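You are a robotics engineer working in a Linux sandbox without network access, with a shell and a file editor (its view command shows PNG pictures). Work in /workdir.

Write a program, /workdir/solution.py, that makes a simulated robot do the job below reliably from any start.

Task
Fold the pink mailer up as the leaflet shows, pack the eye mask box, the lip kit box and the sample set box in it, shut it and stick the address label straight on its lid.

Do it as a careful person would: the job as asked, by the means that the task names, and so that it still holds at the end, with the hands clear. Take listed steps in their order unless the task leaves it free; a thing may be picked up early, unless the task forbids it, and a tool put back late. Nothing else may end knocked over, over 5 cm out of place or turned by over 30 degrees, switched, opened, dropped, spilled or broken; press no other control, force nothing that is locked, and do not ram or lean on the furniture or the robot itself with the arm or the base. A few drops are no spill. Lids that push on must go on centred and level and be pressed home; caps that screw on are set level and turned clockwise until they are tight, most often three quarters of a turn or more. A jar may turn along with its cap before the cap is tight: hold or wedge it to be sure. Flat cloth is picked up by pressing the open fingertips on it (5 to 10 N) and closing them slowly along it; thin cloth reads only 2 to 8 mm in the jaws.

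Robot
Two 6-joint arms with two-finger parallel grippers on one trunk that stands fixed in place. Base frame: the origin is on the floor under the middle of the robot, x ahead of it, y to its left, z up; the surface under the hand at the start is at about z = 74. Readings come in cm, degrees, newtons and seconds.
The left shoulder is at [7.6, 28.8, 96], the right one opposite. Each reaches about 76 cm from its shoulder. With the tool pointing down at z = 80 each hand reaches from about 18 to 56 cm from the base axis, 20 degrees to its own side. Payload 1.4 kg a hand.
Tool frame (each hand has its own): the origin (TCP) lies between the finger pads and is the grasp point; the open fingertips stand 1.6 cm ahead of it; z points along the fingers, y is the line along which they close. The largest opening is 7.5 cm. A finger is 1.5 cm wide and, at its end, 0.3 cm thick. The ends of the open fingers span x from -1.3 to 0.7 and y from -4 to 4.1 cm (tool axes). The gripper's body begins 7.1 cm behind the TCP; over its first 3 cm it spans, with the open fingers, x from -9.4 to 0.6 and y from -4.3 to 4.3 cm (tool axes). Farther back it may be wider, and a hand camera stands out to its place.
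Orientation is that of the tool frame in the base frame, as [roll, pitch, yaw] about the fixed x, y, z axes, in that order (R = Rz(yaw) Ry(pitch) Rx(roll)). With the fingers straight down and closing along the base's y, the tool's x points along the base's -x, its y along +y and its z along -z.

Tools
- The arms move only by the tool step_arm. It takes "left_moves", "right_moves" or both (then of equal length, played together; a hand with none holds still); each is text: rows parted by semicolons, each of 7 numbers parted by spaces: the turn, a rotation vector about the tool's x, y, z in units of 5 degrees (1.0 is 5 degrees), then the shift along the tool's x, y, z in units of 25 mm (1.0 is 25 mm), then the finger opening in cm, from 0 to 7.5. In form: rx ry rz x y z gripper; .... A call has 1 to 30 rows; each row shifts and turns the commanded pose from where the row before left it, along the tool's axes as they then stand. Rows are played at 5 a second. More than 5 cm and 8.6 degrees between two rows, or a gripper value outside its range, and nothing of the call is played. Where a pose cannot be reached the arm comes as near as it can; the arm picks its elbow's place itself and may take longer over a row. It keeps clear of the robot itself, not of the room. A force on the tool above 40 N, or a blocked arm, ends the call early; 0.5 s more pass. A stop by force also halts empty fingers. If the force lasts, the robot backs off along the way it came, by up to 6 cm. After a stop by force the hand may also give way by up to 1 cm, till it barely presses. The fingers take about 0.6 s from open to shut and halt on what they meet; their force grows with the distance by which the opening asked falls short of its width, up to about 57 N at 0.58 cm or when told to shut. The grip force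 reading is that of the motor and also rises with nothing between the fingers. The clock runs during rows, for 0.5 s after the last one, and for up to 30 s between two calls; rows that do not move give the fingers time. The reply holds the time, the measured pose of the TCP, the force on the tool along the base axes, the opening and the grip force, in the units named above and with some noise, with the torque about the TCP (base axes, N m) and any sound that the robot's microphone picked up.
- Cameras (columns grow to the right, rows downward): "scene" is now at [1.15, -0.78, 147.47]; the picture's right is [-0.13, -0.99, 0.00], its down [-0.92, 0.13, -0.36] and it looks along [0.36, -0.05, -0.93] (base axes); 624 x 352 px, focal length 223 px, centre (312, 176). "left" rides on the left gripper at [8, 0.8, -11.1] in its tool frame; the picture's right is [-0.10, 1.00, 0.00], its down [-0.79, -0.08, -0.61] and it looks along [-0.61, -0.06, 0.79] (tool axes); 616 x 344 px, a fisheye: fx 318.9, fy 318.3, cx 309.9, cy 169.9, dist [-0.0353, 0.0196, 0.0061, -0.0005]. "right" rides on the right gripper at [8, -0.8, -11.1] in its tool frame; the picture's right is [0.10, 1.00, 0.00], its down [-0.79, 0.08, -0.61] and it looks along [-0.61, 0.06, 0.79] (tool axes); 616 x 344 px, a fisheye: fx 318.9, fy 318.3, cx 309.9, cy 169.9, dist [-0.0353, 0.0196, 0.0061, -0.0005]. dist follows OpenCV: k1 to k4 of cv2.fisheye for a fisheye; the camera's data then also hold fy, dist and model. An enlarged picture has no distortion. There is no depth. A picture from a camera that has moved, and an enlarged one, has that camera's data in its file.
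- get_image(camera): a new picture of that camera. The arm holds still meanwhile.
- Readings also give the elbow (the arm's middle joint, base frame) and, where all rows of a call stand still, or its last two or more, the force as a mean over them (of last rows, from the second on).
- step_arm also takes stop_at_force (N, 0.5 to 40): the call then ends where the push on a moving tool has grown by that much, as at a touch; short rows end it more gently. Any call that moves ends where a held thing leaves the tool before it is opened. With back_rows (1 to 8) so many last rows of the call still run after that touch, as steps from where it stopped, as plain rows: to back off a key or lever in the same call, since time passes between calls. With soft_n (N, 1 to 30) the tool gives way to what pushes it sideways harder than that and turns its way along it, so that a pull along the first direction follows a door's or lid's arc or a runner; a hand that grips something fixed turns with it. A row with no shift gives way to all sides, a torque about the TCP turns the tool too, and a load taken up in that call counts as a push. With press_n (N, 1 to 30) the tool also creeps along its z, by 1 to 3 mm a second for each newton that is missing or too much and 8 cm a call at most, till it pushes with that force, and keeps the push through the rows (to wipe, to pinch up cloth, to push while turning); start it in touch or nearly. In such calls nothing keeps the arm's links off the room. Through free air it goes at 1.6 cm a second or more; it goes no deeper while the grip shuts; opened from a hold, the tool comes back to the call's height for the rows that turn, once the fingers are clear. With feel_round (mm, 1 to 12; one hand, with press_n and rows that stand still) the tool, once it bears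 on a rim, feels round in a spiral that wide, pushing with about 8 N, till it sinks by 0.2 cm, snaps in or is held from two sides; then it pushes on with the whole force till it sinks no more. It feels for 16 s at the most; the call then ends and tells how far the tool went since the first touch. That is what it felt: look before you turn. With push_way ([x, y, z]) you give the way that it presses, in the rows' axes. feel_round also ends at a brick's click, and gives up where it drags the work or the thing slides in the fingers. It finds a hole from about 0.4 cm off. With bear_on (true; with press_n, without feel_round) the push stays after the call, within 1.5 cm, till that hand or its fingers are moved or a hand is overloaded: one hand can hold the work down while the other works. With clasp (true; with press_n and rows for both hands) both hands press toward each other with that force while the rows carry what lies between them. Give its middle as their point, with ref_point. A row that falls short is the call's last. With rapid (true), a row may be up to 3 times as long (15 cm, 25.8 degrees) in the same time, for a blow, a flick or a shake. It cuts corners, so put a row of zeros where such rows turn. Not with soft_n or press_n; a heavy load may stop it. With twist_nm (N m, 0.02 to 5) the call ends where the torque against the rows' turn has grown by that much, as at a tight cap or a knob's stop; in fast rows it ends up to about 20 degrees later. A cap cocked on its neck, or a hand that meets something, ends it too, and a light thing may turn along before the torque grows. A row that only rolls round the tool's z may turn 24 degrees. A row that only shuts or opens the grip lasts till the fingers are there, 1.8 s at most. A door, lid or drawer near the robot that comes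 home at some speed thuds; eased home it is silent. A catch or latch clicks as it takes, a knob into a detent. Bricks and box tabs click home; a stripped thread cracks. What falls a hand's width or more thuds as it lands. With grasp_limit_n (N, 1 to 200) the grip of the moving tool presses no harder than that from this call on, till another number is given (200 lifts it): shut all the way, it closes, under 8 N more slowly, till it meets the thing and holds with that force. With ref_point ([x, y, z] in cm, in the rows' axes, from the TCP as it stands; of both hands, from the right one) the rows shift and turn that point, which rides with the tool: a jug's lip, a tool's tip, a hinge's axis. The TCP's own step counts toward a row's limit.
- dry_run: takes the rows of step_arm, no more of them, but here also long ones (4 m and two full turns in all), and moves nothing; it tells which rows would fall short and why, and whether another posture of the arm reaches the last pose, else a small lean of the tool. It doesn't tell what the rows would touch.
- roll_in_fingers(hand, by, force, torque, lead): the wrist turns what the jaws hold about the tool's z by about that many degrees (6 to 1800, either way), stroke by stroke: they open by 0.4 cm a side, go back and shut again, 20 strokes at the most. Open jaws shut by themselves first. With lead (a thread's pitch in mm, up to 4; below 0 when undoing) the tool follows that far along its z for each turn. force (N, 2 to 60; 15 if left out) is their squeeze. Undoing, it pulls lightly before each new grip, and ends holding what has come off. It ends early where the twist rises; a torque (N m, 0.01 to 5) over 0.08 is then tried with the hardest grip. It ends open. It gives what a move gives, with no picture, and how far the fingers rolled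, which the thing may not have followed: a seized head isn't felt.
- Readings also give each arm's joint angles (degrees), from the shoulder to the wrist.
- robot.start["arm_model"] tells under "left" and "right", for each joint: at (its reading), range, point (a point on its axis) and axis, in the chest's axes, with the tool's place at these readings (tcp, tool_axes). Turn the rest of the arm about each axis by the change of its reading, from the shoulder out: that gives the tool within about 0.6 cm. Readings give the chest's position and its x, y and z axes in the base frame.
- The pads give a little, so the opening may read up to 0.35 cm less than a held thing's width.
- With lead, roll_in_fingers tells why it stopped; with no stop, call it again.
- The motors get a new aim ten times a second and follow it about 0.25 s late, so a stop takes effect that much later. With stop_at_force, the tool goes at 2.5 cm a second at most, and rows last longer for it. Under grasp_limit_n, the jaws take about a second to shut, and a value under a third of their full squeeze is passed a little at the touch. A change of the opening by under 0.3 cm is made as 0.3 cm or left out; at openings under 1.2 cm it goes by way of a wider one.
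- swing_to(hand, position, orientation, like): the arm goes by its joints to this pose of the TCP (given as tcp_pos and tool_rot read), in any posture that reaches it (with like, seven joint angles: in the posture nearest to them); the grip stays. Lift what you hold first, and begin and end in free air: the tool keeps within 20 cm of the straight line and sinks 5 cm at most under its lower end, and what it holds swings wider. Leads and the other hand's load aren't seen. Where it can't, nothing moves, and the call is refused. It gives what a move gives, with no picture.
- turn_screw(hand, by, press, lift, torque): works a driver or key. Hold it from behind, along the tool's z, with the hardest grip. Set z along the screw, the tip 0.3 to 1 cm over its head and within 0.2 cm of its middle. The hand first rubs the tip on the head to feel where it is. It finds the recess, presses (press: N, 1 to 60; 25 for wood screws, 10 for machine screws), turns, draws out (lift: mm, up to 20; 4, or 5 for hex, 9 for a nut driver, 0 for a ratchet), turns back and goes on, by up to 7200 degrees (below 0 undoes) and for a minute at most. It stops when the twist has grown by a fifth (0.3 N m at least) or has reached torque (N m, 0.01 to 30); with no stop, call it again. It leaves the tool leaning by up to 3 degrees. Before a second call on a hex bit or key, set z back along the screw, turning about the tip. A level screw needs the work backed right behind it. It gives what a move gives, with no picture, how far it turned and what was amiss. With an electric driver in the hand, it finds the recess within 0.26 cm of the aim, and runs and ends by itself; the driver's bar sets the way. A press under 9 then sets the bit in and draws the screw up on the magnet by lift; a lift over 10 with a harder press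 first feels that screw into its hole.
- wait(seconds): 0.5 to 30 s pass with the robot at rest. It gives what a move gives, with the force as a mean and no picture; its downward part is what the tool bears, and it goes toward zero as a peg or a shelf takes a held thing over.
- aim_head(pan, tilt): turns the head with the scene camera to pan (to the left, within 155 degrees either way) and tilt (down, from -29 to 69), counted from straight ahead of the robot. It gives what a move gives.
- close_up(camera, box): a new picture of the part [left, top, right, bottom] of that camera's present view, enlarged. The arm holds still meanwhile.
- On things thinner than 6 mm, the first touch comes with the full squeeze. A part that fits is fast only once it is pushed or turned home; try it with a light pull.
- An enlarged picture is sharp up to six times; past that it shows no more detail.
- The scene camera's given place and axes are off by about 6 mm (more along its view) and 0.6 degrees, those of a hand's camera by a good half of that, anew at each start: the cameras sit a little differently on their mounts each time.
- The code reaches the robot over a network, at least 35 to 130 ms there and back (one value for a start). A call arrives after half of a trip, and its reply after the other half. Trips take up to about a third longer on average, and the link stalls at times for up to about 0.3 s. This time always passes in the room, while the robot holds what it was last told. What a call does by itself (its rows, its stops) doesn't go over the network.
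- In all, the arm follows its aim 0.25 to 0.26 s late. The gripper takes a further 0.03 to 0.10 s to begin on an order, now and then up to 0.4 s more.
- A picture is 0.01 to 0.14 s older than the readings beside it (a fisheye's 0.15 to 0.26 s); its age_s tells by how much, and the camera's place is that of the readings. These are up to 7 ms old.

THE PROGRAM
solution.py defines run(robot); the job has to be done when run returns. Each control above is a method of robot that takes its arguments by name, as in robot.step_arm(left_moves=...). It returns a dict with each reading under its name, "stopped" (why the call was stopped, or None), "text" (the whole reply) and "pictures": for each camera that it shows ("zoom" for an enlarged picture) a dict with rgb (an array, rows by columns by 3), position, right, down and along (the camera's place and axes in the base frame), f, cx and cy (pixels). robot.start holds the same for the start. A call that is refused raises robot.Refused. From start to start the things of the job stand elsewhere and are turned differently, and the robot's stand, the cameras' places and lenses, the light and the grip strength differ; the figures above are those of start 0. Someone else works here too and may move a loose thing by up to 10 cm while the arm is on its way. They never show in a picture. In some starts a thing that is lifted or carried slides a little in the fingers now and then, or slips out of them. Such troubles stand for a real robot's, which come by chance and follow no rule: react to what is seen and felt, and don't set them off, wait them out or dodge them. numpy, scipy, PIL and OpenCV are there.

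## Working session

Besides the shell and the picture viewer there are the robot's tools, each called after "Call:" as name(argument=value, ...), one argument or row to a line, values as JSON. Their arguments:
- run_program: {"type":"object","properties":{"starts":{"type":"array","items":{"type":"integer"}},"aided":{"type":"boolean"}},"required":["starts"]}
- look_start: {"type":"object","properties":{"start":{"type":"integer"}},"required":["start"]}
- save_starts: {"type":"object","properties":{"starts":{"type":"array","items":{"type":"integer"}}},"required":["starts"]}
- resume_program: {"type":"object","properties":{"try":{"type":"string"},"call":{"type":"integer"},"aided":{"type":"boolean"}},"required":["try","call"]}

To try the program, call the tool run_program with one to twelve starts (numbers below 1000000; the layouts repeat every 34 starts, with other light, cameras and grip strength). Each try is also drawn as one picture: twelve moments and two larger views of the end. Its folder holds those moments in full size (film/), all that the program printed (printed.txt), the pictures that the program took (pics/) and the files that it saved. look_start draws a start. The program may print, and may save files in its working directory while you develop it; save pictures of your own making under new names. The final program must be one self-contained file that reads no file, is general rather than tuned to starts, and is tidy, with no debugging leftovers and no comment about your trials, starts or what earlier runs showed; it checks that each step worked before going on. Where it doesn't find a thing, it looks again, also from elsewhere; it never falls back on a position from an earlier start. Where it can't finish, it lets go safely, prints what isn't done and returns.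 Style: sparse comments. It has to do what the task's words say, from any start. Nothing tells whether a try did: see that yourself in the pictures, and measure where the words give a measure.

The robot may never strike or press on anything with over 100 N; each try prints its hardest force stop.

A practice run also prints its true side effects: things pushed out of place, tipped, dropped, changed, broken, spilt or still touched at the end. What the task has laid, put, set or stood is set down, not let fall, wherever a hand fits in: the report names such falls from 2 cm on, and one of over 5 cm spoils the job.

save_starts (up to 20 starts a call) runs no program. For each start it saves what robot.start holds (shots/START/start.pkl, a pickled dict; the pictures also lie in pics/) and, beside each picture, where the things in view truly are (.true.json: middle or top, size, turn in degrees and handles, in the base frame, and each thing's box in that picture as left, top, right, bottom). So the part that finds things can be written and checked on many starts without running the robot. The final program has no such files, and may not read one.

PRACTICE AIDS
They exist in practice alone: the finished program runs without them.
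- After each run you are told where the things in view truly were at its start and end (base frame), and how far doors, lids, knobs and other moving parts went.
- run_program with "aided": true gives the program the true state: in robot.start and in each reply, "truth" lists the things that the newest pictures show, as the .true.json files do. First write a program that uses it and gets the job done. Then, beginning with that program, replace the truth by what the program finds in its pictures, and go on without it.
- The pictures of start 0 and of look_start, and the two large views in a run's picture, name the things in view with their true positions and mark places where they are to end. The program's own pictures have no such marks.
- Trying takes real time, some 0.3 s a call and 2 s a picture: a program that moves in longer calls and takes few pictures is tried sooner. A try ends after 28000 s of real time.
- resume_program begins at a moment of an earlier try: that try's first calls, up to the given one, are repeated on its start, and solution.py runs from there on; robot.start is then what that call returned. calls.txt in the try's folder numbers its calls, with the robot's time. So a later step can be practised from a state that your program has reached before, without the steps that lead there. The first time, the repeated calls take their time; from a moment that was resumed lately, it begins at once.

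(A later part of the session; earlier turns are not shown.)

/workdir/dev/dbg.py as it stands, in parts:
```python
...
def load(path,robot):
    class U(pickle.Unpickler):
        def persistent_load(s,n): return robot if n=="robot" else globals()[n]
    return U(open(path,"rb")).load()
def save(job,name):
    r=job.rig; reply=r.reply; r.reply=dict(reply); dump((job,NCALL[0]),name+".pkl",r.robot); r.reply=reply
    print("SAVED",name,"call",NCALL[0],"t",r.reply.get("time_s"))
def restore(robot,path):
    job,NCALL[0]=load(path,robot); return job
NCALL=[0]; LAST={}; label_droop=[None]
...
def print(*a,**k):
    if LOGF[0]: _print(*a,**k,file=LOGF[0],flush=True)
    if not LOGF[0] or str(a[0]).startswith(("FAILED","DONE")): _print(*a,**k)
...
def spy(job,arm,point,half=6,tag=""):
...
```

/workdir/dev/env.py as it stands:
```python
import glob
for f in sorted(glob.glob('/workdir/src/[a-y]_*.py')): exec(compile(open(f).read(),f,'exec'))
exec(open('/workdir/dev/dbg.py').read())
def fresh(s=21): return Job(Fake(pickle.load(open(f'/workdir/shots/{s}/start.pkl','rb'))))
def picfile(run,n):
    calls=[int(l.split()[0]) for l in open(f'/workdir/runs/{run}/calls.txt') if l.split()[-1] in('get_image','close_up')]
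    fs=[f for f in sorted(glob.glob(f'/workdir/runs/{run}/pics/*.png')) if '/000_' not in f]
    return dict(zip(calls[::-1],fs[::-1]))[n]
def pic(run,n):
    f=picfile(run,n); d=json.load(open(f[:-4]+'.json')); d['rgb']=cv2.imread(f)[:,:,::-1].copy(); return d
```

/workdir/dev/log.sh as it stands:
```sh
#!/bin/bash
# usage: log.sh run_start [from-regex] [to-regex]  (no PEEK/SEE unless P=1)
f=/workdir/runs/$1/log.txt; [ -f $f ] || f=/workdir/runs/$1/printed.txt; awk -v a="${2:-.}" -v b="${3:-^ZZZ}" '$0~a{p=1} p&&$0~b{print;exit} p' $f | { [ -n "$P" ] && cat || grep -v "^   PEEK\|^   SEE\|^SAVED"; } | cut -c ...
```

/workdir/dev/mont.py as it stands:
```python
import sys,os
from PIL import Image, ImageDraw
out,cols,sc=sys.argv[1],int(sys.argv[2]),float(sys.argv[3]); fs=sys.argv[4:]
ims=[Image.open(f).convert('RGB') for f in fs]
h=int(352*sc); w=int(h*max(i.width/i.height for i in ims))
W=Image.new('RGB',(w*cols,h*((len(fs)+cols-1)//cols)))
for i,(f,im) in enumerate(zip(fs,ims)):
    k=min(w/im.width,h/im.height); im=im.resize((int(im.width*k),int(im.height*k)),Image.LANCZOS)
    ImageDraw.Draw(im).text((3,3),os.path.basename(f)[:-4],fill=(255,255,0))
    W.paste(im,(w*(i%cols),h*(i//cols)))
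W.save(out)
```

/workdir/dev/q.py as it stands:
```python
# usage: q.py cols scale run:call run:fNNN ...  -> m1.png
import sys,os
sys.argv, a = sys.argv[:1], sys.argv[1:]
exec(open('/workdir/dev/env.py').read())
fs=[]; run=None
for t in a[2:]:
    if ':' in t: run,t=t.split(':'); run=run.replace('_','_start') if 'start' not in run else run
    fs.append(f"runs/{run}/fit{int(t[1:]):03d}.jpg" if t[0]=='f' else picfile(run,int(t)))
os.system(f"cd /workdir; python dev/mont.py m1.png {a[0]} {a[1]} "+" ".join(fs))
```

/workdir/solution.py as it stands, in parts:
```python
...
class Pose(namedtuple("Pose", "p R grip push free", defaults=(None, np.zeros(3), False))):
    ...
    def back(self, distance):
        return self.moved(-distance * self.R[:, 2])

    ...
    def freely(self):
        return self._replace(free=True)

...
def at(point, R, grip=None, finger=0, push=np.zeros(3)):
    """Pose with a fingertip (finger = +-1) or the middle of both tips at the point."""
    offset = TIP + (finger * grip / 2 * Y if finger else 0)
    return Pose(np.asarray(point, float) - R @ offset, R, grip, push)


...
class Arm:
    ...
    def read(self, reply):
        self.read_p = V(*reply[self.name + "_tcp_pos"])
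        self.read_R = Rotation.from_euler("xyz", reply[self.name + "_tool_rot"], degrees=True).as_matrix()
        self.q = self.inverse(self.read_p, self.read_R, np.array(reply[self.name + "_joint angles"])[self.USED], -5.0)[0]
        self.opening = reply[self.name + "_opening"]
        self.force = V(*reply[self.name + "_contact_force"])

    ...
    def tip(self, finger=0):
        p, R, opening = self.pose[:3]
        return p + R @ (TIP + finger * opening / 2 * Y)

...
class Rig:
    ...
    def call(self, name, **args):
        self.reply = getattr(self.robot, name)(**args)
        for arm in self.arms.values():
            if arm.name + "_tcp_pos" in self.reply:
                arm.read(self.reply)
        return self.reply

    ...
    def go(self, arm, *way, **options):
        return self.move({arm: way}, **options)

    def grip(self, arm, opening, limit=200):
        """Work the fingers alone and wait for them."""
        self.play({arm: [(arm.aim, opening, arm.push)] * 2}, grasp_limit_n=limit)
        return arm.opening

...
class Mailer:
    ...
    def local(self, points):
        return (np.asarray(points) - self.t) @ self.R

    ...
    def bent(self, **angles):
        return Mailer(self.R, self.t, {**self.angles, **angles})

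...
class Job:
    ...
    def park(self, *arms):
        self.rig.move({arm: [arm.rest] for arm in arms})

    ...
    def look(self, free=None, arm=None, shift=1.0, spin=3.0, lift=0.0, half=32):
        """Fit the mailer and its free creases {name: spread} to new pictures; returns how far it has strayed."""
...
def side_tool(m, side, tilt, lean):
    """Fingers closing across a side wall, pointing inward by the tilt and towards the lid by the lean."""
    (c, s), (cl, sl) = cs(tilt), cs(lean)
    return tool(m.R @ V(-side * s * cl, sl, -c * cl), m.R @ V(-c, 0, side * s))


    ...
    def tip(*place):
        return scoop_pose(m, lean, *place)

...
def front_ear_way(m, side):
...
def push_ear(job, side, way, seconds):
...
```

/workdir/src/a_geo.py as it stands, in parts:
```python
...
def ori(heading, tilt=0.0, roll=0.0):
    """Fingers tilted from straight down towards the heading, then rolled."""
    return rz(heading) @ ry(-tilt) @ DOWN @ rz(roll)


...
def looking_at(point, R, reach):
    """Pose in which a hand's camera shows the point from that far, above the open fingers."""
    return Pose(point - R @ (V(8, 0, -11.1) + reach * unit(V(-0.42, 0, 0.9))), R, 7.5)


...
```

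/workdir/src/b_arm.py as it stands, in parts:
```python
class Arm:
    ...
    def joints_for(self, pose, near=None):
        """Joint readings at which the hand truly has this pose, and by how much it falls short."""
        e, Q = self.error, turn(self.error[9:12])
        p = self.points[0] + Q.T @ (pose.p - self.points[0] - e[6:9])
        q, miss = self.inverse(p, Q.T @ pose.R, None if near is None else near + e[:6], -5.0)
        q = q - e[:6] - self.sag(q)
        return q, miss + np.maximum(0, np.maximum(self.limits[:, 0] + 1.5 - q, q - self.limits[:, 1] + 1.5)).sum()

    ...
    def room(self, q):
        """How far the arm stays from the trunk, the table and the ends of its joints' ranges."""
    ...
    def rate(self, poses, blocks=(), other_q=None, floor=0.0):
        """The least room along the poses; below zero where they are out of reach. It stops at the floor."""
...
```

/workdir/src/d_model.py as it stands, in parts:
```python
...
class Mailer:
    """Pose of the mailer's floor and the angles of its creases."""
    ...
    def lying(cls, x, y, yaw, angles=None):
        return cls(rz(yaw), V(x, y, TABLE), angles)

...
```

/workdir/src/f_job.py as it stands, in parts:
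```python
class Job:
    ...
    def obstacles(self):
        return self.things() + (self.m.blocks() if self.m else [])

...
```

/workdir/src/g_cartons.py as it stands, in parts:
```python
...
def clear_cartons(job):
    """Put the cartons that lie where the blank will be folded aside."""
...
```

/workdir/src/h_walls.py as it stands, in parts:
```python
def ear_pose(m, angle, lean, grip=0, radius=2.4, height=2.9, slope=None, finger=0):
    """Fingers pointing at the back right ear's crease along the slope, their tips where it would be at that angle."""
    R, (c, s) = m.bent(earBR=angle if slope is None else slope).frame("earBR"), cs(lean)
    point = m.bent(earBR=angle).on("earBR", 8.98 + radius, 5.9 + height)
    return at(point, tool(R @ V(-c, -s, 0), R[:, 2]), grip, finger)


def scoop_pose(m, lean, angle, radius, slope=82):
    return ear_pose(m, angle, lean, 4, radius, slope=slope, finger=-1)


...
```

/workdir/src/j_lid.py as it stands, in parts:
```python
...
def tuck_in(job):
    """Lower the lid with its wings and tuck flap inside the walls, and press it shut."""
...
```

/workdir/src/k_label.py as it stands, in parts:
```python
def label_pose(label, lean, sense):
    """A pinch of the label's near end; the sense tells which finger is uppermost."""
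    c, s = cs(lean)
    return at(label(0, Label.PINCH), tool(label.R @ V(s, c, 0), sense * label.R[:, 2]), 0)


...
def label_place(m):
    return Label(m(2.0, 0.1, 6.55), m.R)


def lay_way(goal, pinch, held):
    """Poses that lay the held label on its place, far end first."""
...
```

View /workdir/m1.png

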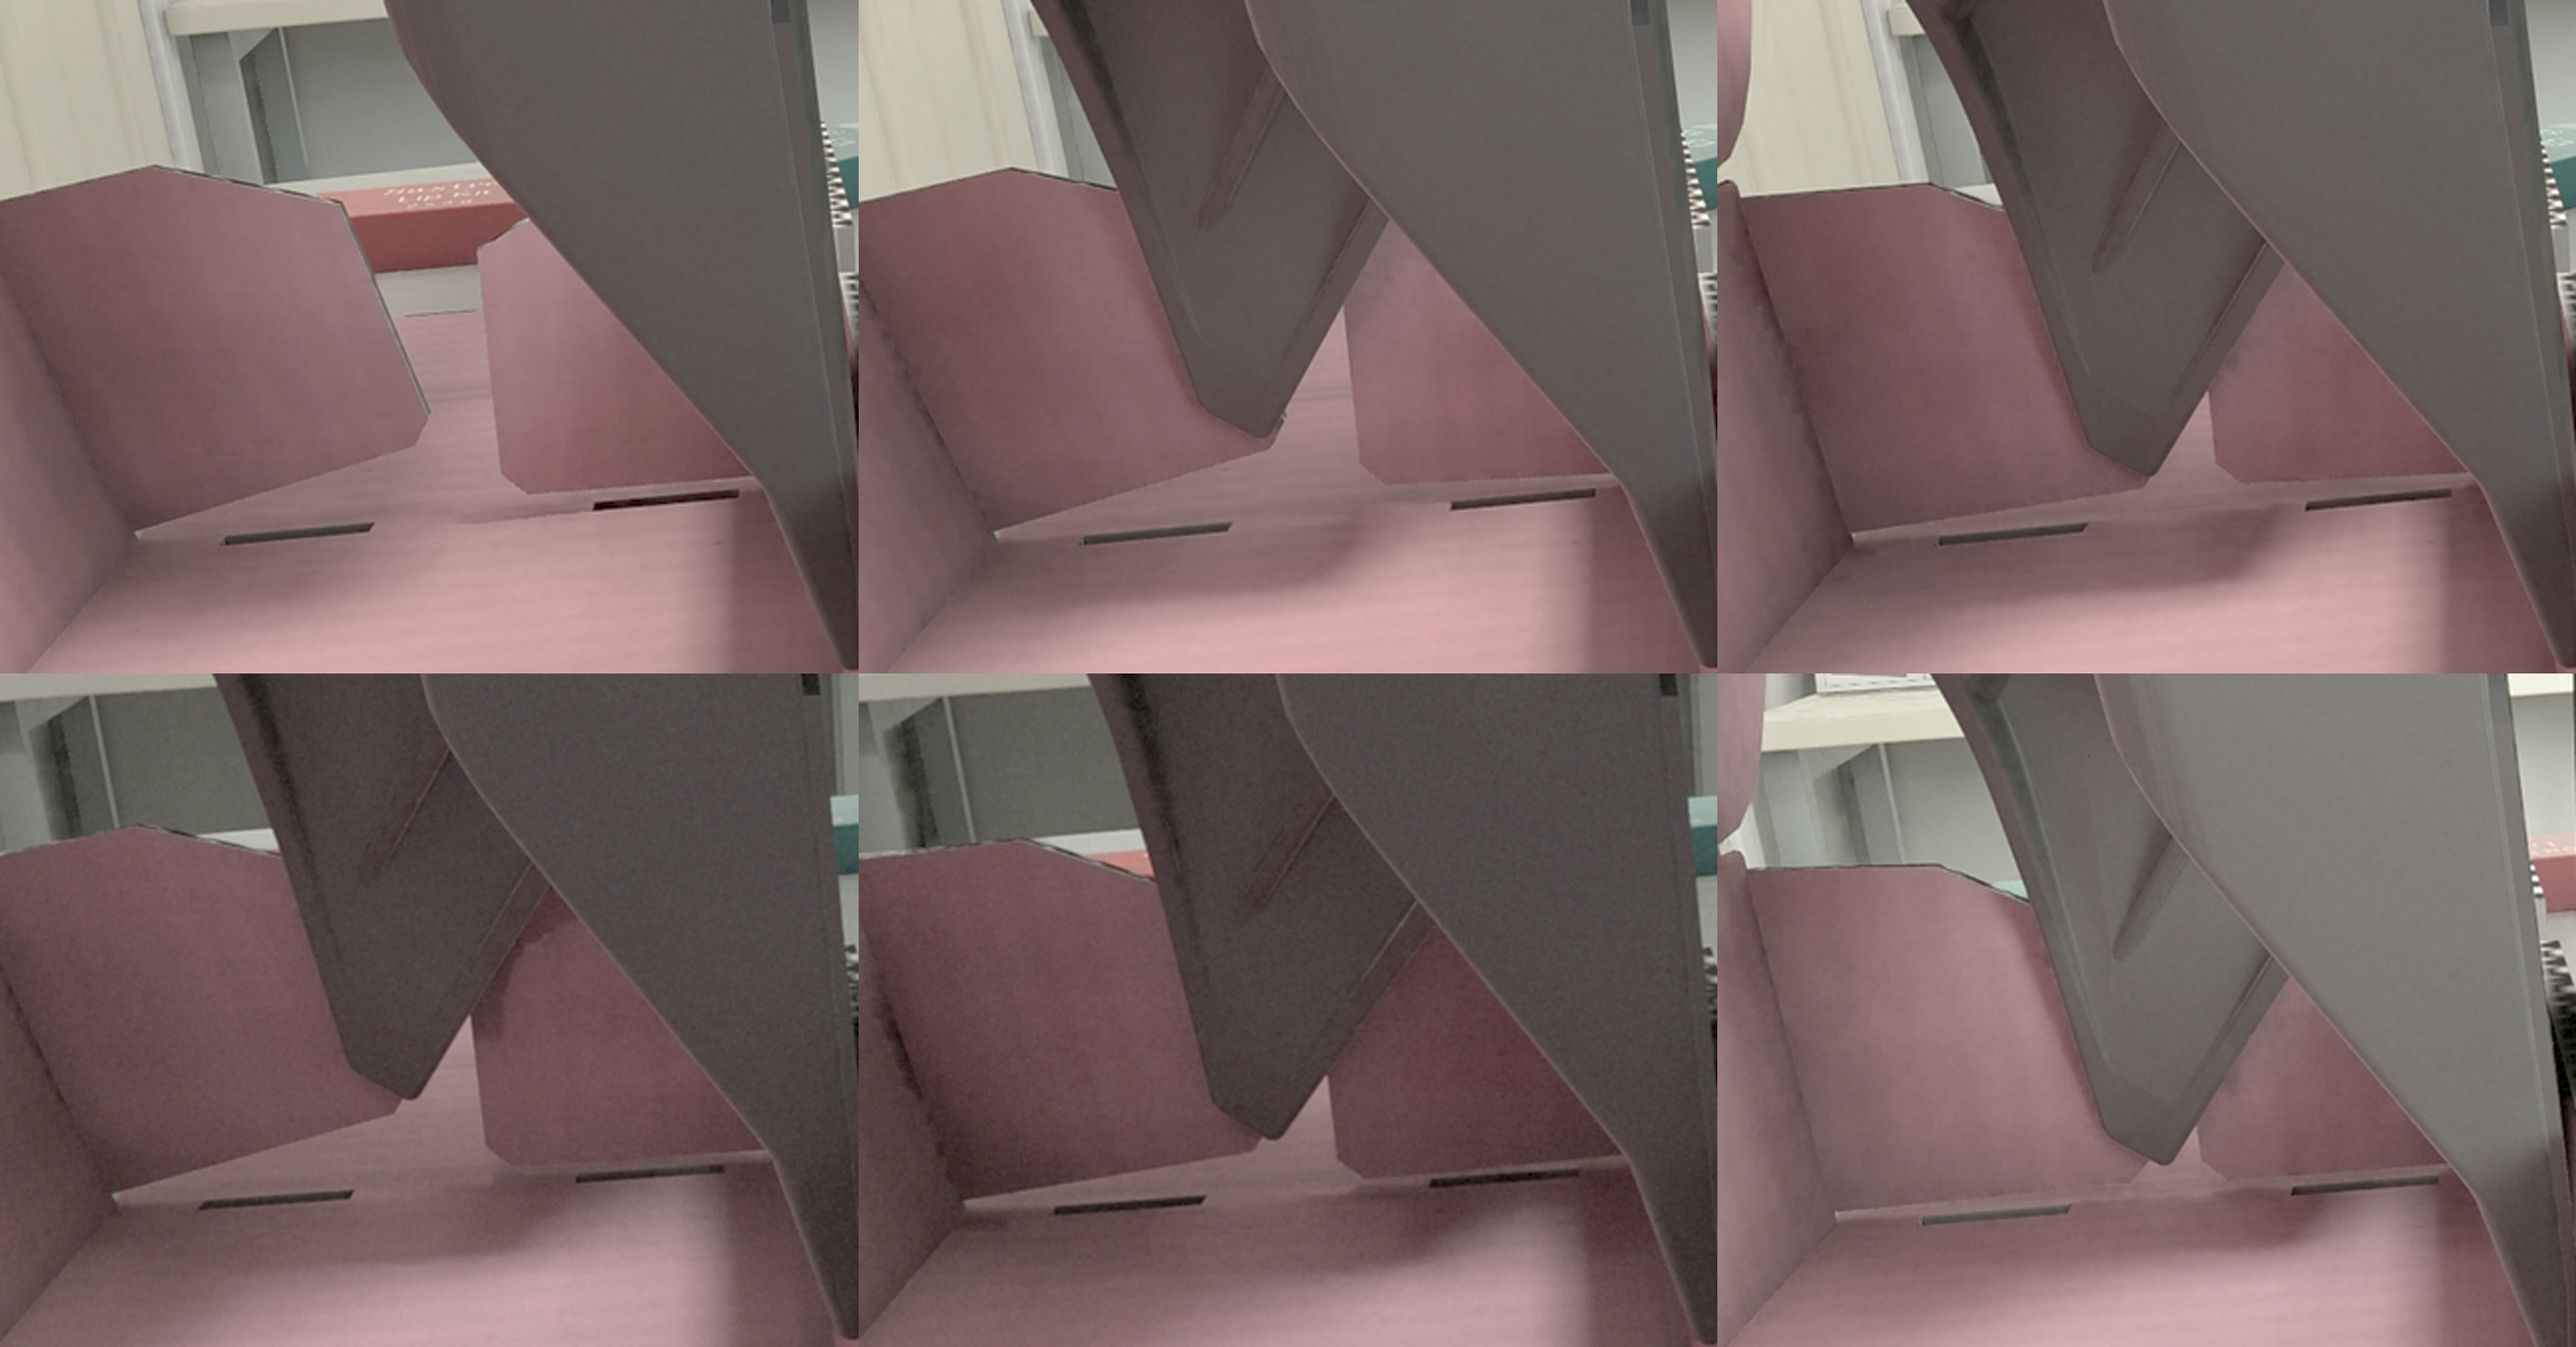

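```bash
cd /workdir && cat > dev/ex.sh <<'E'
#!/bin/bash
# usage: ex.sh RUNDIR checkpoint  (body of experiment in dev/e.py: def exp(job))
cd /workdir; cat src/[a-y]_*.py dev/dbg.py dev/e.py > solution.py
cat >> solution.py <<P

def run(robot):
    LOGF[0]=open("log.txt","w"); job=restore(robot,"/workdir/runs/$1/$2.pkl")
    try: exp(job)
    except Exception: print("FAILED",traceback.format_exc()[-600:])
    save(job,"end")
P
python -c "
exec(open('dev/env.py').read()); print('resume $1 call',load('runs/$1/$2.pkl',None)[1])"
E
chmod +x dev/ex.sh; cat > dev/e.py <<'E'
def exp(job):
    rig,arm=job.rig,job.right
    push_ear(job,1,front_ear_way(job.m,1),1); job.m=job.m.bent(earFR=90); job.park(arm)
    job.look(dict(front=2,back=5,earFR=8,earBR=8)); save(job,"frontear"); m=job.m
    def both(v,z,grip,lean=36): return at(m(8.9,v,z),side_tool(m,1,0,lean),grip)
    def show(tag): print(tag,NCALL[0],m.local(arm.tip()),arm.opening,rig.reply["right_gripper_force"])
    rig.go(arm,both(0,1.5,3).back(9).freely(),both(0,1.5,3))
    for v in (-0.3,0.3,0.6,0.9,1.2,1.5,1.9,2.4):
        rig.go(arm,both(v,1.5,1.5).back(1.5),both(v,1.5,1.5),*[both(v,1.5,0)]*5,grasp_limit_n=200); show(f"hard {v}")
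        if v in (0.6,1.2,1.9): spy(job,job.left,m(8.9,0,3.5),5)
        rig.grip(arm,1.5)
    rig.go(arm,both(0,1.5,1.5).back(1.5),both(0,1.5,1.5))
    for g,lim in ((0.25,200),(0.26,200),(0.28,200),(0.25,200),(0.25,4),(0.25,4),(0,4),(0,4),(0,4),(0,2),(0,2),(0,1),(0,1)):
        rig.go(arm,*[both(0,1.5,g)]*6,grasp_limit_n=lim); show(f"light {g} {lim}")
        rig.call("wait",seconds=1.5); show("    later")
        rig.grip(arm,1.5)
E
dev/ex.sh 091_start12 raise_front_wall
```

```text
resume 091_start12 call 84
```

Call:
resume_program(
  try="091_start12",
  call=84,
  aided=true,
)

```text
start 12: the program ran to its end; ended at 303 s after 70 calls; force stops 0; side effects: parcel front is still touched; picture: runs/092_start12/film.png
truly, at the start (base frame, cm): pink mailer middle [38.6, 5.5, 74.1], turned -127.0 degrees; eye mask box middle [31.8, -35.0, 74.8], turned -57.0 degrees; pink mailer inside top [38.9, 5.2, 74.3], turned -127.0 degrees; lip kit box middle [45.5, -26.2, 74.8], turned 126.0 degrees; sample set box middle [32.3, -23.3, 74.8], turned -89.0 degrees; address label middle [23.9, 45.1, 81.5], turned -78.0 degrees; pink mailer front wall middle [31.4, 10.9, 74.1], turned to 0.0 degrees (shut 90.0, open 0.0); pink mailer right front ear middle [24.5, 1.5, 74.1], turned to -0.0 degrees (shut 90.0, open 0.0); pink mailer right outer wall middle [31.1, -4.5, 74.1], turned to -0.0 degrees (shut 90.0, open 0.0); pink mailer left front ear middle [38.5, 20.1, 74.1], turned to -0.0 degrees (shut 90.0, open 0.0); pink mailer left outer wall middle [46.1, 15.5, 74.1], turned to -0.0 degrees (shut 90.0, open 0.0); pink mailer back wall middle [45.8, 0.0, 74.1], turned to -0.0 degrees (shut 90.0, open 0.0); pink mailer right wall top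 middle [29.0, -7.3, 74.1], turned to 0.0 degrees (shut 90.0, open 0.0); pink mailer left wall top middle [48.2, 18.2, 74.1], turned to 0.0 degrees (shut 90.0, open 0.0); pink mailer right back ear middle [38.7, -9.2, 74.1], turned to 0.0 degrees (shut 90.0, open 0.0); pink mailer right inner wall middle [26.9, -10.0, 74.1], turned to 0.0 degrees (shut 90.0, open 0.0)
truly, at the end (base frame, cm): pink mailer middle [43.4, 0.4, 74.1], turned -99.0 degrees; eye mask box middle [31.8, -35.0, 74.8], turned -57.0 degrees; pink mailer inside top [43.8, 0.3, 74.3], turned -99.0 degrees; lip kit box middle [42.5, -31.1, 74.8], turned 173.0 degrees; sample set box middle [52.7, -31.8, 74.8], turned 0.0 degrees; address label middle [23.9, 45.1, 81.5], turned -78.0 degrees; pink mailer right front ear middle [38.6, -7.8, 77.3], turned to 91.7 degrees (shut 90.0, open 0.0); pink mailer right outer wall middle [41.4, -12.0, 74.1], turned to -0.0 degrees (shut 90.0, open 0.0); pink mailer front wall middle [37.4, 1.4, 77.3], turned to 87.3 degrees (shut 90.0, open 0.0); pink mailer left front ear middle [39.4, 12.8, 77.2], turned to 1.3 degrees (shut 90.0, open 0.0); pink mailer right back ear middle [47.6, -12.0, 77.2], turned to 13.5 degrees (shut 90.0, open 0.0); pink mailer right wall top middle [40.8, -15.4, 74.2], turned to 0.2 degrees (shut 90.0, open 0.0); pink mailer left outer wall middle [45.5, 12.7, 74.2], turned to 0.3 degrees (shut 90.0, open 0.0); pink mailer right inner wall middle [40.2, -18.8, 74.2], turned to 0.2 degrees (shut 90.0, open 0.0); pink mailer back wall middle [50.1, -0.7, 77.2], turned to 73.2 degrees (shut 90.0, open 0.0); pink mailer left wall top middle [46.0, 16.1, 74.2], turned to 1.1 degrees (shut 90.0, open 0.0)
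truly, parts that move: pink mailer front wall turns from 90 (shut) to 0 (open) degrees: 0 at the start, 0 to 88.5 on the way, 87.3 at the end; pink mailer right front ear turns from 90 (shut) to 0 (open) degrees: -0 at the start, -0 to 172 on the way, 91.7 at the end; pink mailer right outer wall turns from 90 (shut) to 0 (open) degrees: -0 at the start, -0.2 to 0.2 on the way, -0 at the end; pink mailer left front ear turns from 90 (shut) to 0 (open) degrees: -0 at the start, -0 to 1.4 on the way, 1.3 at the end; pink mailer left outer wall turns from 90 (shut) to 0 (open) degrees: -0 at the start, -0 to 2.2 on the way, 0.3 at the end; pink mailer back wall turns from 90 (shut) to 0 (open) degrees: -0 at the start, -1.2 to 137.3 on the way, 73.2 at the end; pink mailer right wall top turns from 90 (shut) to 0 (open) degrees: 0 at the start, 0 to 0.2 on the way, 0.2 at the end; pink mailer left wall top turns from 90 (shut) to 0 (open) degrees: 0 at the start, 0 to 1.2 on the way, 1.1 at the end
```

```bash
cd /workdir && cut -c1-130 runs/092_start12/log.txt
```

```text
   SEE 87 ear M=([43.4,0.3,74.1],-100.0,0) back=73.2 earBR=13.5 earFR=172 front=86.8
   LOOK 91 (42.8,-0.2,-100) moved [ 1.  -0.2] -0 share 0.78/148 err [-0.59 -0.46] 0 z0.0 tilt0 front=90/87 back=73/73 earFR=98/96 
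SAVED frontear call 91 t None
hard -0.3 93 [ 9.   -0.46  1.44] 0.2 49.9
hard 0.3 95 [8.94 0.09 1.62] 0.2 50.5
hard 0.6 97 [8.88 0.66 1.66] 0.18 49.7
   SPY 99  tip [8.88 0.66 1.66] goal [8.92 0.59 1.49] open 0.18 M=([43.4,0.3,74.1],-99.0,0) back=73.2 earBR=13.5 earFR=92.6 front=
hard 0.9 101 [8.97 1.06 1.67] 0.12 49.6
hard 1.2 103 [8.97 1.23 1.62] 0.08 49.8
   SPY 105  tip [8.97 1.23 1.62] goal [8.92 1.19 1.49] open 0.08 M=([43.4,0.4,74.1],-99.0,0) back=73.2 earBR=13.5 earFR=91.4 front
hard 1.5 107 [8.84 1.6  1.57] 0.0 49.8
hard 1.9 109 [8.82 1.98 1.56] 0.0 45.4
   SPY 111  tip [8.82 1.98 1.56] goal [8.92 1.89 1.49] open 0.0 M=([43.4,0.4,74.1],-99.0,0) back=73.2 earBR=13.5 earFR=92.9 front=
hard 2.4 113 [8.92 2.45 1.56] 0.0 41.2
light 0.25 200 116 [ 9.08 -0.11  1.46] 0.28 4.0
    later 117 [ 9.08 -0.11  1.46] 0.28 4.0
light 0.26 200 119 [ 9.1  -0.08  1.45] 0.36 0.0
    later 120 [ 9.1  -0.08  1.45] 0.36 0.1
light 0.28 200 122 [8.97 0.05 1.49] 0.32 0.0
    later 123 [8.97 0.05 1.49] 0.32 0.0
light 0.25 200 125 [8.97 0.05 1.49] 0.28 2.3
    later 126 [8.97 0.05 1.49] 0.28 2.9
light 0.25 4 128 [8.95 0.03 1.49] 0.32 0.0
    later 129 [8.95 0.03 1.49] 0.32 0.0
light 0.25 4 131 [8.96 0.03 1.49] 0.28 2.3
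    later 132 [8.96 0.03 1.49] 0.28 2.0
light 0 4 134 [8.97 0.03 1.49] 0.28 5.6
    later 135 [8.97 0.03 1.49] 0.28 5.8
light 0 4 137 [8.89 0.14 1.56] 0.26 7.4
    later 138 [8.89 0.14 1.56] 0.26 8.4
light 0 4 140 [8.86 0.12 1.56] 0.22 18.0
    later 141 [8.86 0.12 1.56] 0.22 17.8
light 0 2 143 [8.84 0.18 1.57] 0.22 24.7
    later 144 [8.84 0.18 1.57] 0.22 25.4
light 0 2 146 [8.9  0.22 1.53] 0.28 5.5
    later 147 [8.9  0.21 1.54] 0.28 5.0
light 0 1 149 [8.91 0.24 1.54] 0.28 4.8
    later 150 [8.9  0.22 1.54] 0.28 4.8
light 0 1 152 [8.91 0.22 1.55] 0.28 4.5
    later 153 [8.91 0.22 1.55] 0.28 4.8
SAVED end call 154 t 302.7
```

```bash
cd /workdir; ls runs/090_start10/pics/*.png | wc -l; grep -c "get_image\|close_up" runs/090_start10/calls.txt; grep -n "under M" runs/090_start10/log.txt | cut -c1-60; sed -n '205,218p' runs/090_start10/calls.txt | tr '\n' ';'; ls runs/090_start10/pics/*.png | tail -30 | xargs -n1 basename | tr '\n' ' '
```

```text
82
79
89:   SEE 179 under M=([39.0,-5.5,74.1],-88.0,0) back=88.4 e
104:   SEE 213 under M=([38.5,3.2,74.2],-93.0,0) back~=89 ea
205 398.0 s step_arm;206 398.1 s close_up;207 400.5 s step_arm;208 400.6 s close_up;209 403.9 s step_arm;210 405.5 s step_arm;211 407.0 s step_arm;212 407.1 s close_up;213 411.0 s step_arm;214 411.1 s get_image;215 412.6 s step_arm;216 414.1 s step_arm;217 415.4 s step_arm;218 416.2 s step_arm;179_zoom.png 184_zoom.png 186_zoom.png 188_zoom.png 192_zoom.png 194_zoom.png 198_zoom.png 204_zoom.png 209_zoom.png 213_zoom.png 215_left.png 222_left.png 225_left.png 230_left.png 233_left.png 238_left.png 243_zoom.png 245_zoom.png 249_zoom.png 251_right.png 258_right.png 261_right.png 264_right.png 267_right.png 270_right.png 273_right.png 276_right.png 279_right.png 283_right.png 284_zoom.png 
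```

```bash
cd /workdir && python dev/q.py 3 0.8 090_5:126 128 090_19:131 090_10:212 214 090_19:161
```

```text
(no output)
```

View /workdir/m1.png

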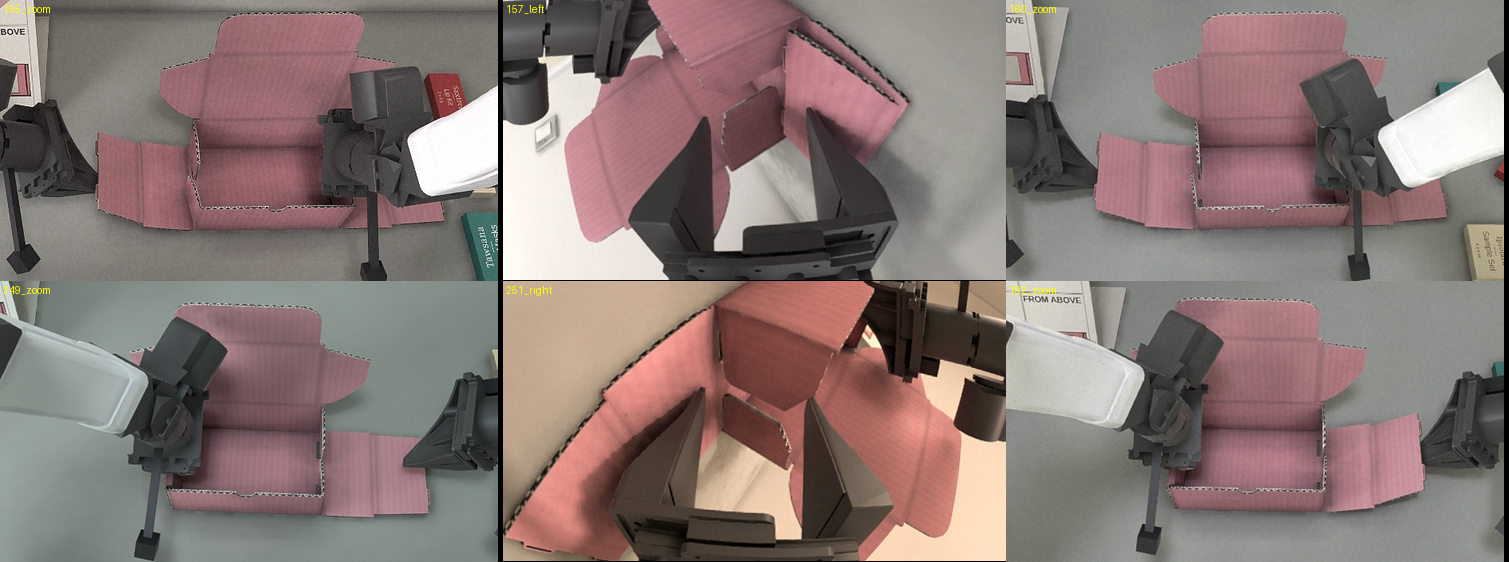

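```bash
cd /workdir && P=1 W=190 dev/log.sh 090_start3 "STEP fetch_blank" "STEP crease" | sed -E 's/ moved \[[^]]*\] -?[0-9]+ share [0-9./]+//; s/z0.0 tilt0//' | cut -c1-170; grep -n "NOTE" runs/090_start3/log.txt runs/090_start14/log.txt | cut -c1-200; W=200 dev/log.sh 090_start3 "STEP stick_label" FAILED
```

```text
STEP fetch_blank
   LOOK 54 (40.6,2.9,124) err [-0.88  0.25] -0   | 
   shove right [ 44.83 -17.21  74.01] [56.81 -4.37 74.02] [39.67  3.83 74.01] 154
   LOOK 58 (42.6,7.4,141) err [-0.91  0.19] 0 z0.1 tilt0  | 
   shove left [43.68 24.64 74.01] [27.62 13.08 74.01] [34.26 -6.6  74.01] 170
   LOOK 62 (37.6,-0.6,164) err [-0.85  0.25] 0 z0.1 tilt0  | 
   shove right [ 53.69 -13.29  74.03] [54.05  6.17 74.03] [36.01  0.21 74.  ] -162
   LOOK 66 (35.6,5.7,-169) err [-0.88  0.15] 0 z0.1 tilt0  | 
   shove left [28.91 19.   73.99] [28.88  5.18 73.99] [ 39.7  -10.23  74.  ] -157
   LOOK 70 (36.7,-0.9,-159) err [-0.88  0.23] 0 z0.1 tilt0  | 
   shove right [ 37.02 -28.69  73.96] [ 50.17 -24.53  73.99] [42.29 -4.35 74.  ] -137
   LOOK 74 (38.9,-0.2,-147) err [-0.86  0.23] -0 z0.1 tilt0  | 
   LOOK 78 (38.9,-0.2,-147) err [-0.9   0.22] 0 z0.1 tilt0 earBR=0/0 | 
   PEEK 82 lifted M=([40.0,-0.2,74.1],-147.0,0) earBR=7.9
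   NOTE 85 stopped in row 4 (right hand): the force on the tool passed its limit at 57 N (the readings are from after the stop); the commanded pose is now the measured on
   scooped 8 0.0
   LOOK 93 (39.4,0.3,-146) err [-0.85  0.21] 1 z0.1 tilt0 earBR=8/7 | 
   LOOK 97 (39.3,0.3,-146) err [-0.91  0.21] 1 z0.1 tilt0 earBR=8/7 | 
   PEEK 101 lifted M=([40.4,0.2,74.1],-147.0,0) earBR=84.2
   NOTE 104 stopped in row 4 (right hand): the force on the tool passed its limit at 46 N (the readings are from after the stop); the commanded pose is now the measured o
   NOTE 106 stopped in row 3 (right hand): the force on the tool passed its limit at 46 N (the readings are from after the stop); the commanded pose is now the measured o
   scooped 8 2.93
   LOOK 115 (40.6,0.9,-143) err [-0.94  0.24] 0 z0.1 tilt0 earBR=41/40 | 
   LOOK 119 (40.5,0.9,-143) err [-0.99  0.22] 0 z0.1 tilt0 earBR=42/40 | 
   NOTE 122 stopped in row 4 (right hand): the force on the tool passed its limit at 46 N (the readings are from after the stop); the commanded pose is now the measured o
   scooped 0 0.19
   LOOK 127 (36.0,-2.2,-114) err [-0.86  0.2 ] 0 z0.1 tilt0  | 
SAVED fetch_blank call 128 t 261.3
STEP crease_back_wall
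runs/090_start3/log.txt:42:   NOTE 85 stopped in row 4 (right hand): the force on the tool passed its limit at 57 N (the readings are from after the stop); the commanded pose is now the measured one
runs/090_start3/log.txt:47:   NOTE 104 stopped in row 4 (right hand): the force on the tool passed its limit at 46 N (the readings are from after the stop); the commanded pose is now the measured one
runs/090_start3/log.txt:48:   NOTE 106 stopped in row 3 (right hand): the force on the tool passed its limit at 46 N (the readings are from after the stop); the commanded pose is now the measured one
runs/090_start3/log.txt:52:   NOTE 122 stopped in row 4 (right hand): the force on the tool passed its limit at 46 N (the readings are from after the stop); the commanded pose is now the measured one
runs/090_start3/log.txt:127:   NOTE 281 heard: click, click
runs/090_start3/log.txt:139:   NOTE 308 heard: click, click
runs/090_start14/log.txt:78:   NOTE 163 stopped in row 1 (left hand): the held thing left the tool; the commanded pose is now the measured one
runs/090_start14/log.txt:79:   NOTE 164 stopped in row 2 (right hand): the force on the tool passed its limit at 40 N (the readings are from after the stop); the commanded pose is now the measured one
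runs/090_start14/log.txt:82:   NOTE 170 heard: click, click
runs/090_start14/log.txt:91:   NOTE 189 stopped in row 1 (right hand): the held thing left the tool; the commanded pose is now the measured one
runs/090_start14/log.txt:95:   NOTE 199 heard: click, click
STEP stick_label
   find address label 0.97
   plan 2.1 (68, -24, 1) [43.23  6.4 ] -82
   LABEL 400 [28.45 32.38 81.82] -86.4 share 0.88 [([29.7, 32.4, 81.5], -87.0, 0)]
   LABEL 402 [28.55 32.54 81.63] -86.2 share 0.48 [([29.7, 32.4, 81.5], -87.0, 0)]
   LOOK 408 (43.2,6.4,-82) moved [-0. -0.] -0 share 0.76/120 err [-0.87  0.2 ] 0 z0.0 tilt0  | back~=91 earBL=89.5
   find address label 0.51
   find address label 0.5
   find address label 0.59
   find address label 0.58
   find address label 0.62
   find address label 0.67
   find address label 0.54
   find address label 0.54
FAILED stick_label Failed('the address label was not found') call 426 ['drive:2317', 'stick_label:2205', 'take_label:2180', 'find:1210']
```

```bash
cd /workdir && cat > /tmp/t.py <<'E'
exec(open('dev/env.py').read())
job,n=load('runs/090_start3/clear_cartons.pkl',None)
job.m=m=Mailer.lying(38.9,-0.2,-147); arm=job.right
for lean in (8,):
  for p in ((0,7),(56,5.4),(45,6.2),(25,8,65),(3,7,48),(4,4.5,48),(15,3.2,48),(42,2.4,45)):
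    q,miss=arm.joints_for(scoop_pose(m,lean,*p)); print(p,q.round(),round(miss,2),round(arm.room(q),1))
  for g in (3,1,0):
    q,miss=arm.joints_for(ear_pose(m,45,lean,g,finger=-1)); print(g,q.round(),round(miss,2),round(arm.room(q),1))
print(arm.limits)
job,n=load('runs/090_start3/tuck_in.pkl',None)
label=job.label; m=job.m; pinch=label_pose(label,-24,1)
way=lay_way(label_place(m),pinch,label); hover=way[1]; ql=job.left.joints_for(hover)[0]; print(ql.round())
c=label_place(m).centre+4*Z
for R in ((75,15,-60),(75,15,-30),(100,30,-30),(60,30,-30),(45,30,-45),(90,40,0),(60,45,0),(30,20,-45)):
    for reach in (24,28,32):
        pose=looking_at(c,ori(*R),reach); print(R,reach,round(job.right.rate([pose],floor=-9),1),round(job.right.rate([pose],job.obstacles(),floor=-9),1),round(job.right.rate([pose],job.obstacles(),ql,floor=-9),1),end=" | ")
    print()
E
python /tmp/t.py; sed -n '157,166p' runs/090_start14/calls.txt | tr '\n' ';'; P=1 W=200 dev/log.sh 090_start14 "SEE 156" "STEP right" | cut -c1-160
```

```text
(0, 7) [ 15.  27. 131.  17.  81.  72.] 0.0 4.7
(56, 5.4) [ 18.  25. 119.  30.  82.  74.] 0.0 9.3
(45, 6.2) [ 17.  23. 122.  29.  82.  73.] 0.0 9.2
(25, 8, 65) [ 12.  12. 147.   0.  75.  70.] 0.0 6.3
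(3, 7, 48) [  7.  26. 162. -44.  67.  69.] 0.0 1.2
(4, 4.5, 48) [ 10.  28. 157. -42.  69.  71.] 0.0 2.9
(15, 3.2, 48) [ 11.  27. 154. -39.  70.  72.] 0.0 3.8
(42, 2.4, 45) [ 12.  27. 154. -42.  69.  74.] 0.0 4.0
3 [ 11.  28. 154. -43.  69.  73.] 0.0 3.8
1 [ 11.  30. 156. -46.  68.  73.] 0.0 3.4
0 [ 10.  31. 157. -48.  68.  73.] 0.0 3.2
[[-148.  173.]
 [ -88.  118.]
 [   2.  175.]
 [ -88.   88.]
 [   2.  178.]
 [-118.  118.]]
[ 57.  53.  67.  62. 144. -14.]
(75, 15, -60) 24 6.7 6.7 0.2 | (75, 15, -60) 28 4.0 4.0 2.3 | (75, 15, -60) 32 0.8 0.8 0.8 | 
(75, 15, -30) 24 5.7 5.7 -0.3 | (75, 15, -30) 28 3.8 3.8 2.1 | (75, 15, -30) 32 1.5 1.5 1.5 | 
(100, 30, -30) 24 6.8 6.8 0.9 | (100, 30, -30) 28 5.2 5.2 2.8 | (100, 30, -30) 32 2.0 2.0 2.0 | 
(60, 30, -30) 24 17.1 15.2 -2.3 | (60, 30, -30) 28 15.7 15.7 -3.5 | (60, 30, -30) 32 14.0 14.0 -4.5 | 
(45, 30, -45) 24 18.1 15.1 -3.9 | (45, 30, -45) 28 16.8 16.8 -4.9 | (45, 30, -45) 32 15.2 15.2 -5.6 | 
(90, 40, 0) 24 14.6 14.1 0.7 | (90, 40, 0) 28 12.6 12.6 1.5 | (90, 40, 0) 32 10.4 10.4 1.9 | 
(60, 45, 0) 24 15.8 13.1 -6.7 | (60, 45, 0) 28 14.5 14.5 -7.0 | (60, 45, 0) 32 13.1 13.1 -7.0 | 
(30, 20, -45) 24 10.5 10.5 -3.9 | (30, 20, -45) 28 9.4 9.4 -4.2 | (30, 20, -45) 32 8.0 8.0 -2.1 | 
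157 315.2 s step_arm;158 315.3 s get_image;159 316.7 s step_arm;160 318.1 s step_arm;161 319.8 s step_arm;162 321.1 s step_arm;163 323.0 s step_arm;164 324.4 s step_arm;165 324.5 s get_image;166 325.7 s step_arm;   SEE 156 under M=([39.2,-5.2,74.1],-87.0,0) back=88.9 earBR=92.2 earFR=92.7 front=88.5 innerL=9.8 outerL=14.4 topL=10.7
   PEEK 158 pressed M=([39.2,-5.2,74.1],-87.0,0) back~=90 earBL=89.3 earBR=92.3 earFL=89.2 earFR=92.7 front=88.5 innerL=11.8 outerL=86.7 topL=95.1
   NOTE 163 stopped in row 1 (left hand): the held thing left the tool; the commanded pose is now the measured one
   NOTE 164 stopped in row 2 (right hand): the force on the tool passed its limit at 40 N (the readings are from after the stop); the commanded pose is now the 
   PEEK 165 low M=([39.6,-4.8,74.2],-86.0,1) back~=87 earBL=89.6 earBR=91.8 earFL=89.6 earFR=92.3 front=86.8 innerL=109.2 outerL=89.9 topL=69.5
   PEEK 168 tilt M=([39.5,-6.2,74.4],-87.0,1) back~=86 earBL=90 earBR=92.7 earFL=90 earFR=93.4 front=86.6 innerL=106.7 outerL=90.4 topL=73.5
   NOTE 170 heard: click, click
   PEEK 171 open M=([39.1,-4.8,74.2],-86.0,0) back~=87 earBL=89.5 earBR=91.4 earFL=89.5 earFR=91.7 front=86.5 innerL=98.6 outerL=89.6 topL=80.8
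SAVED left_side call 171 t None
STEP right_side
```

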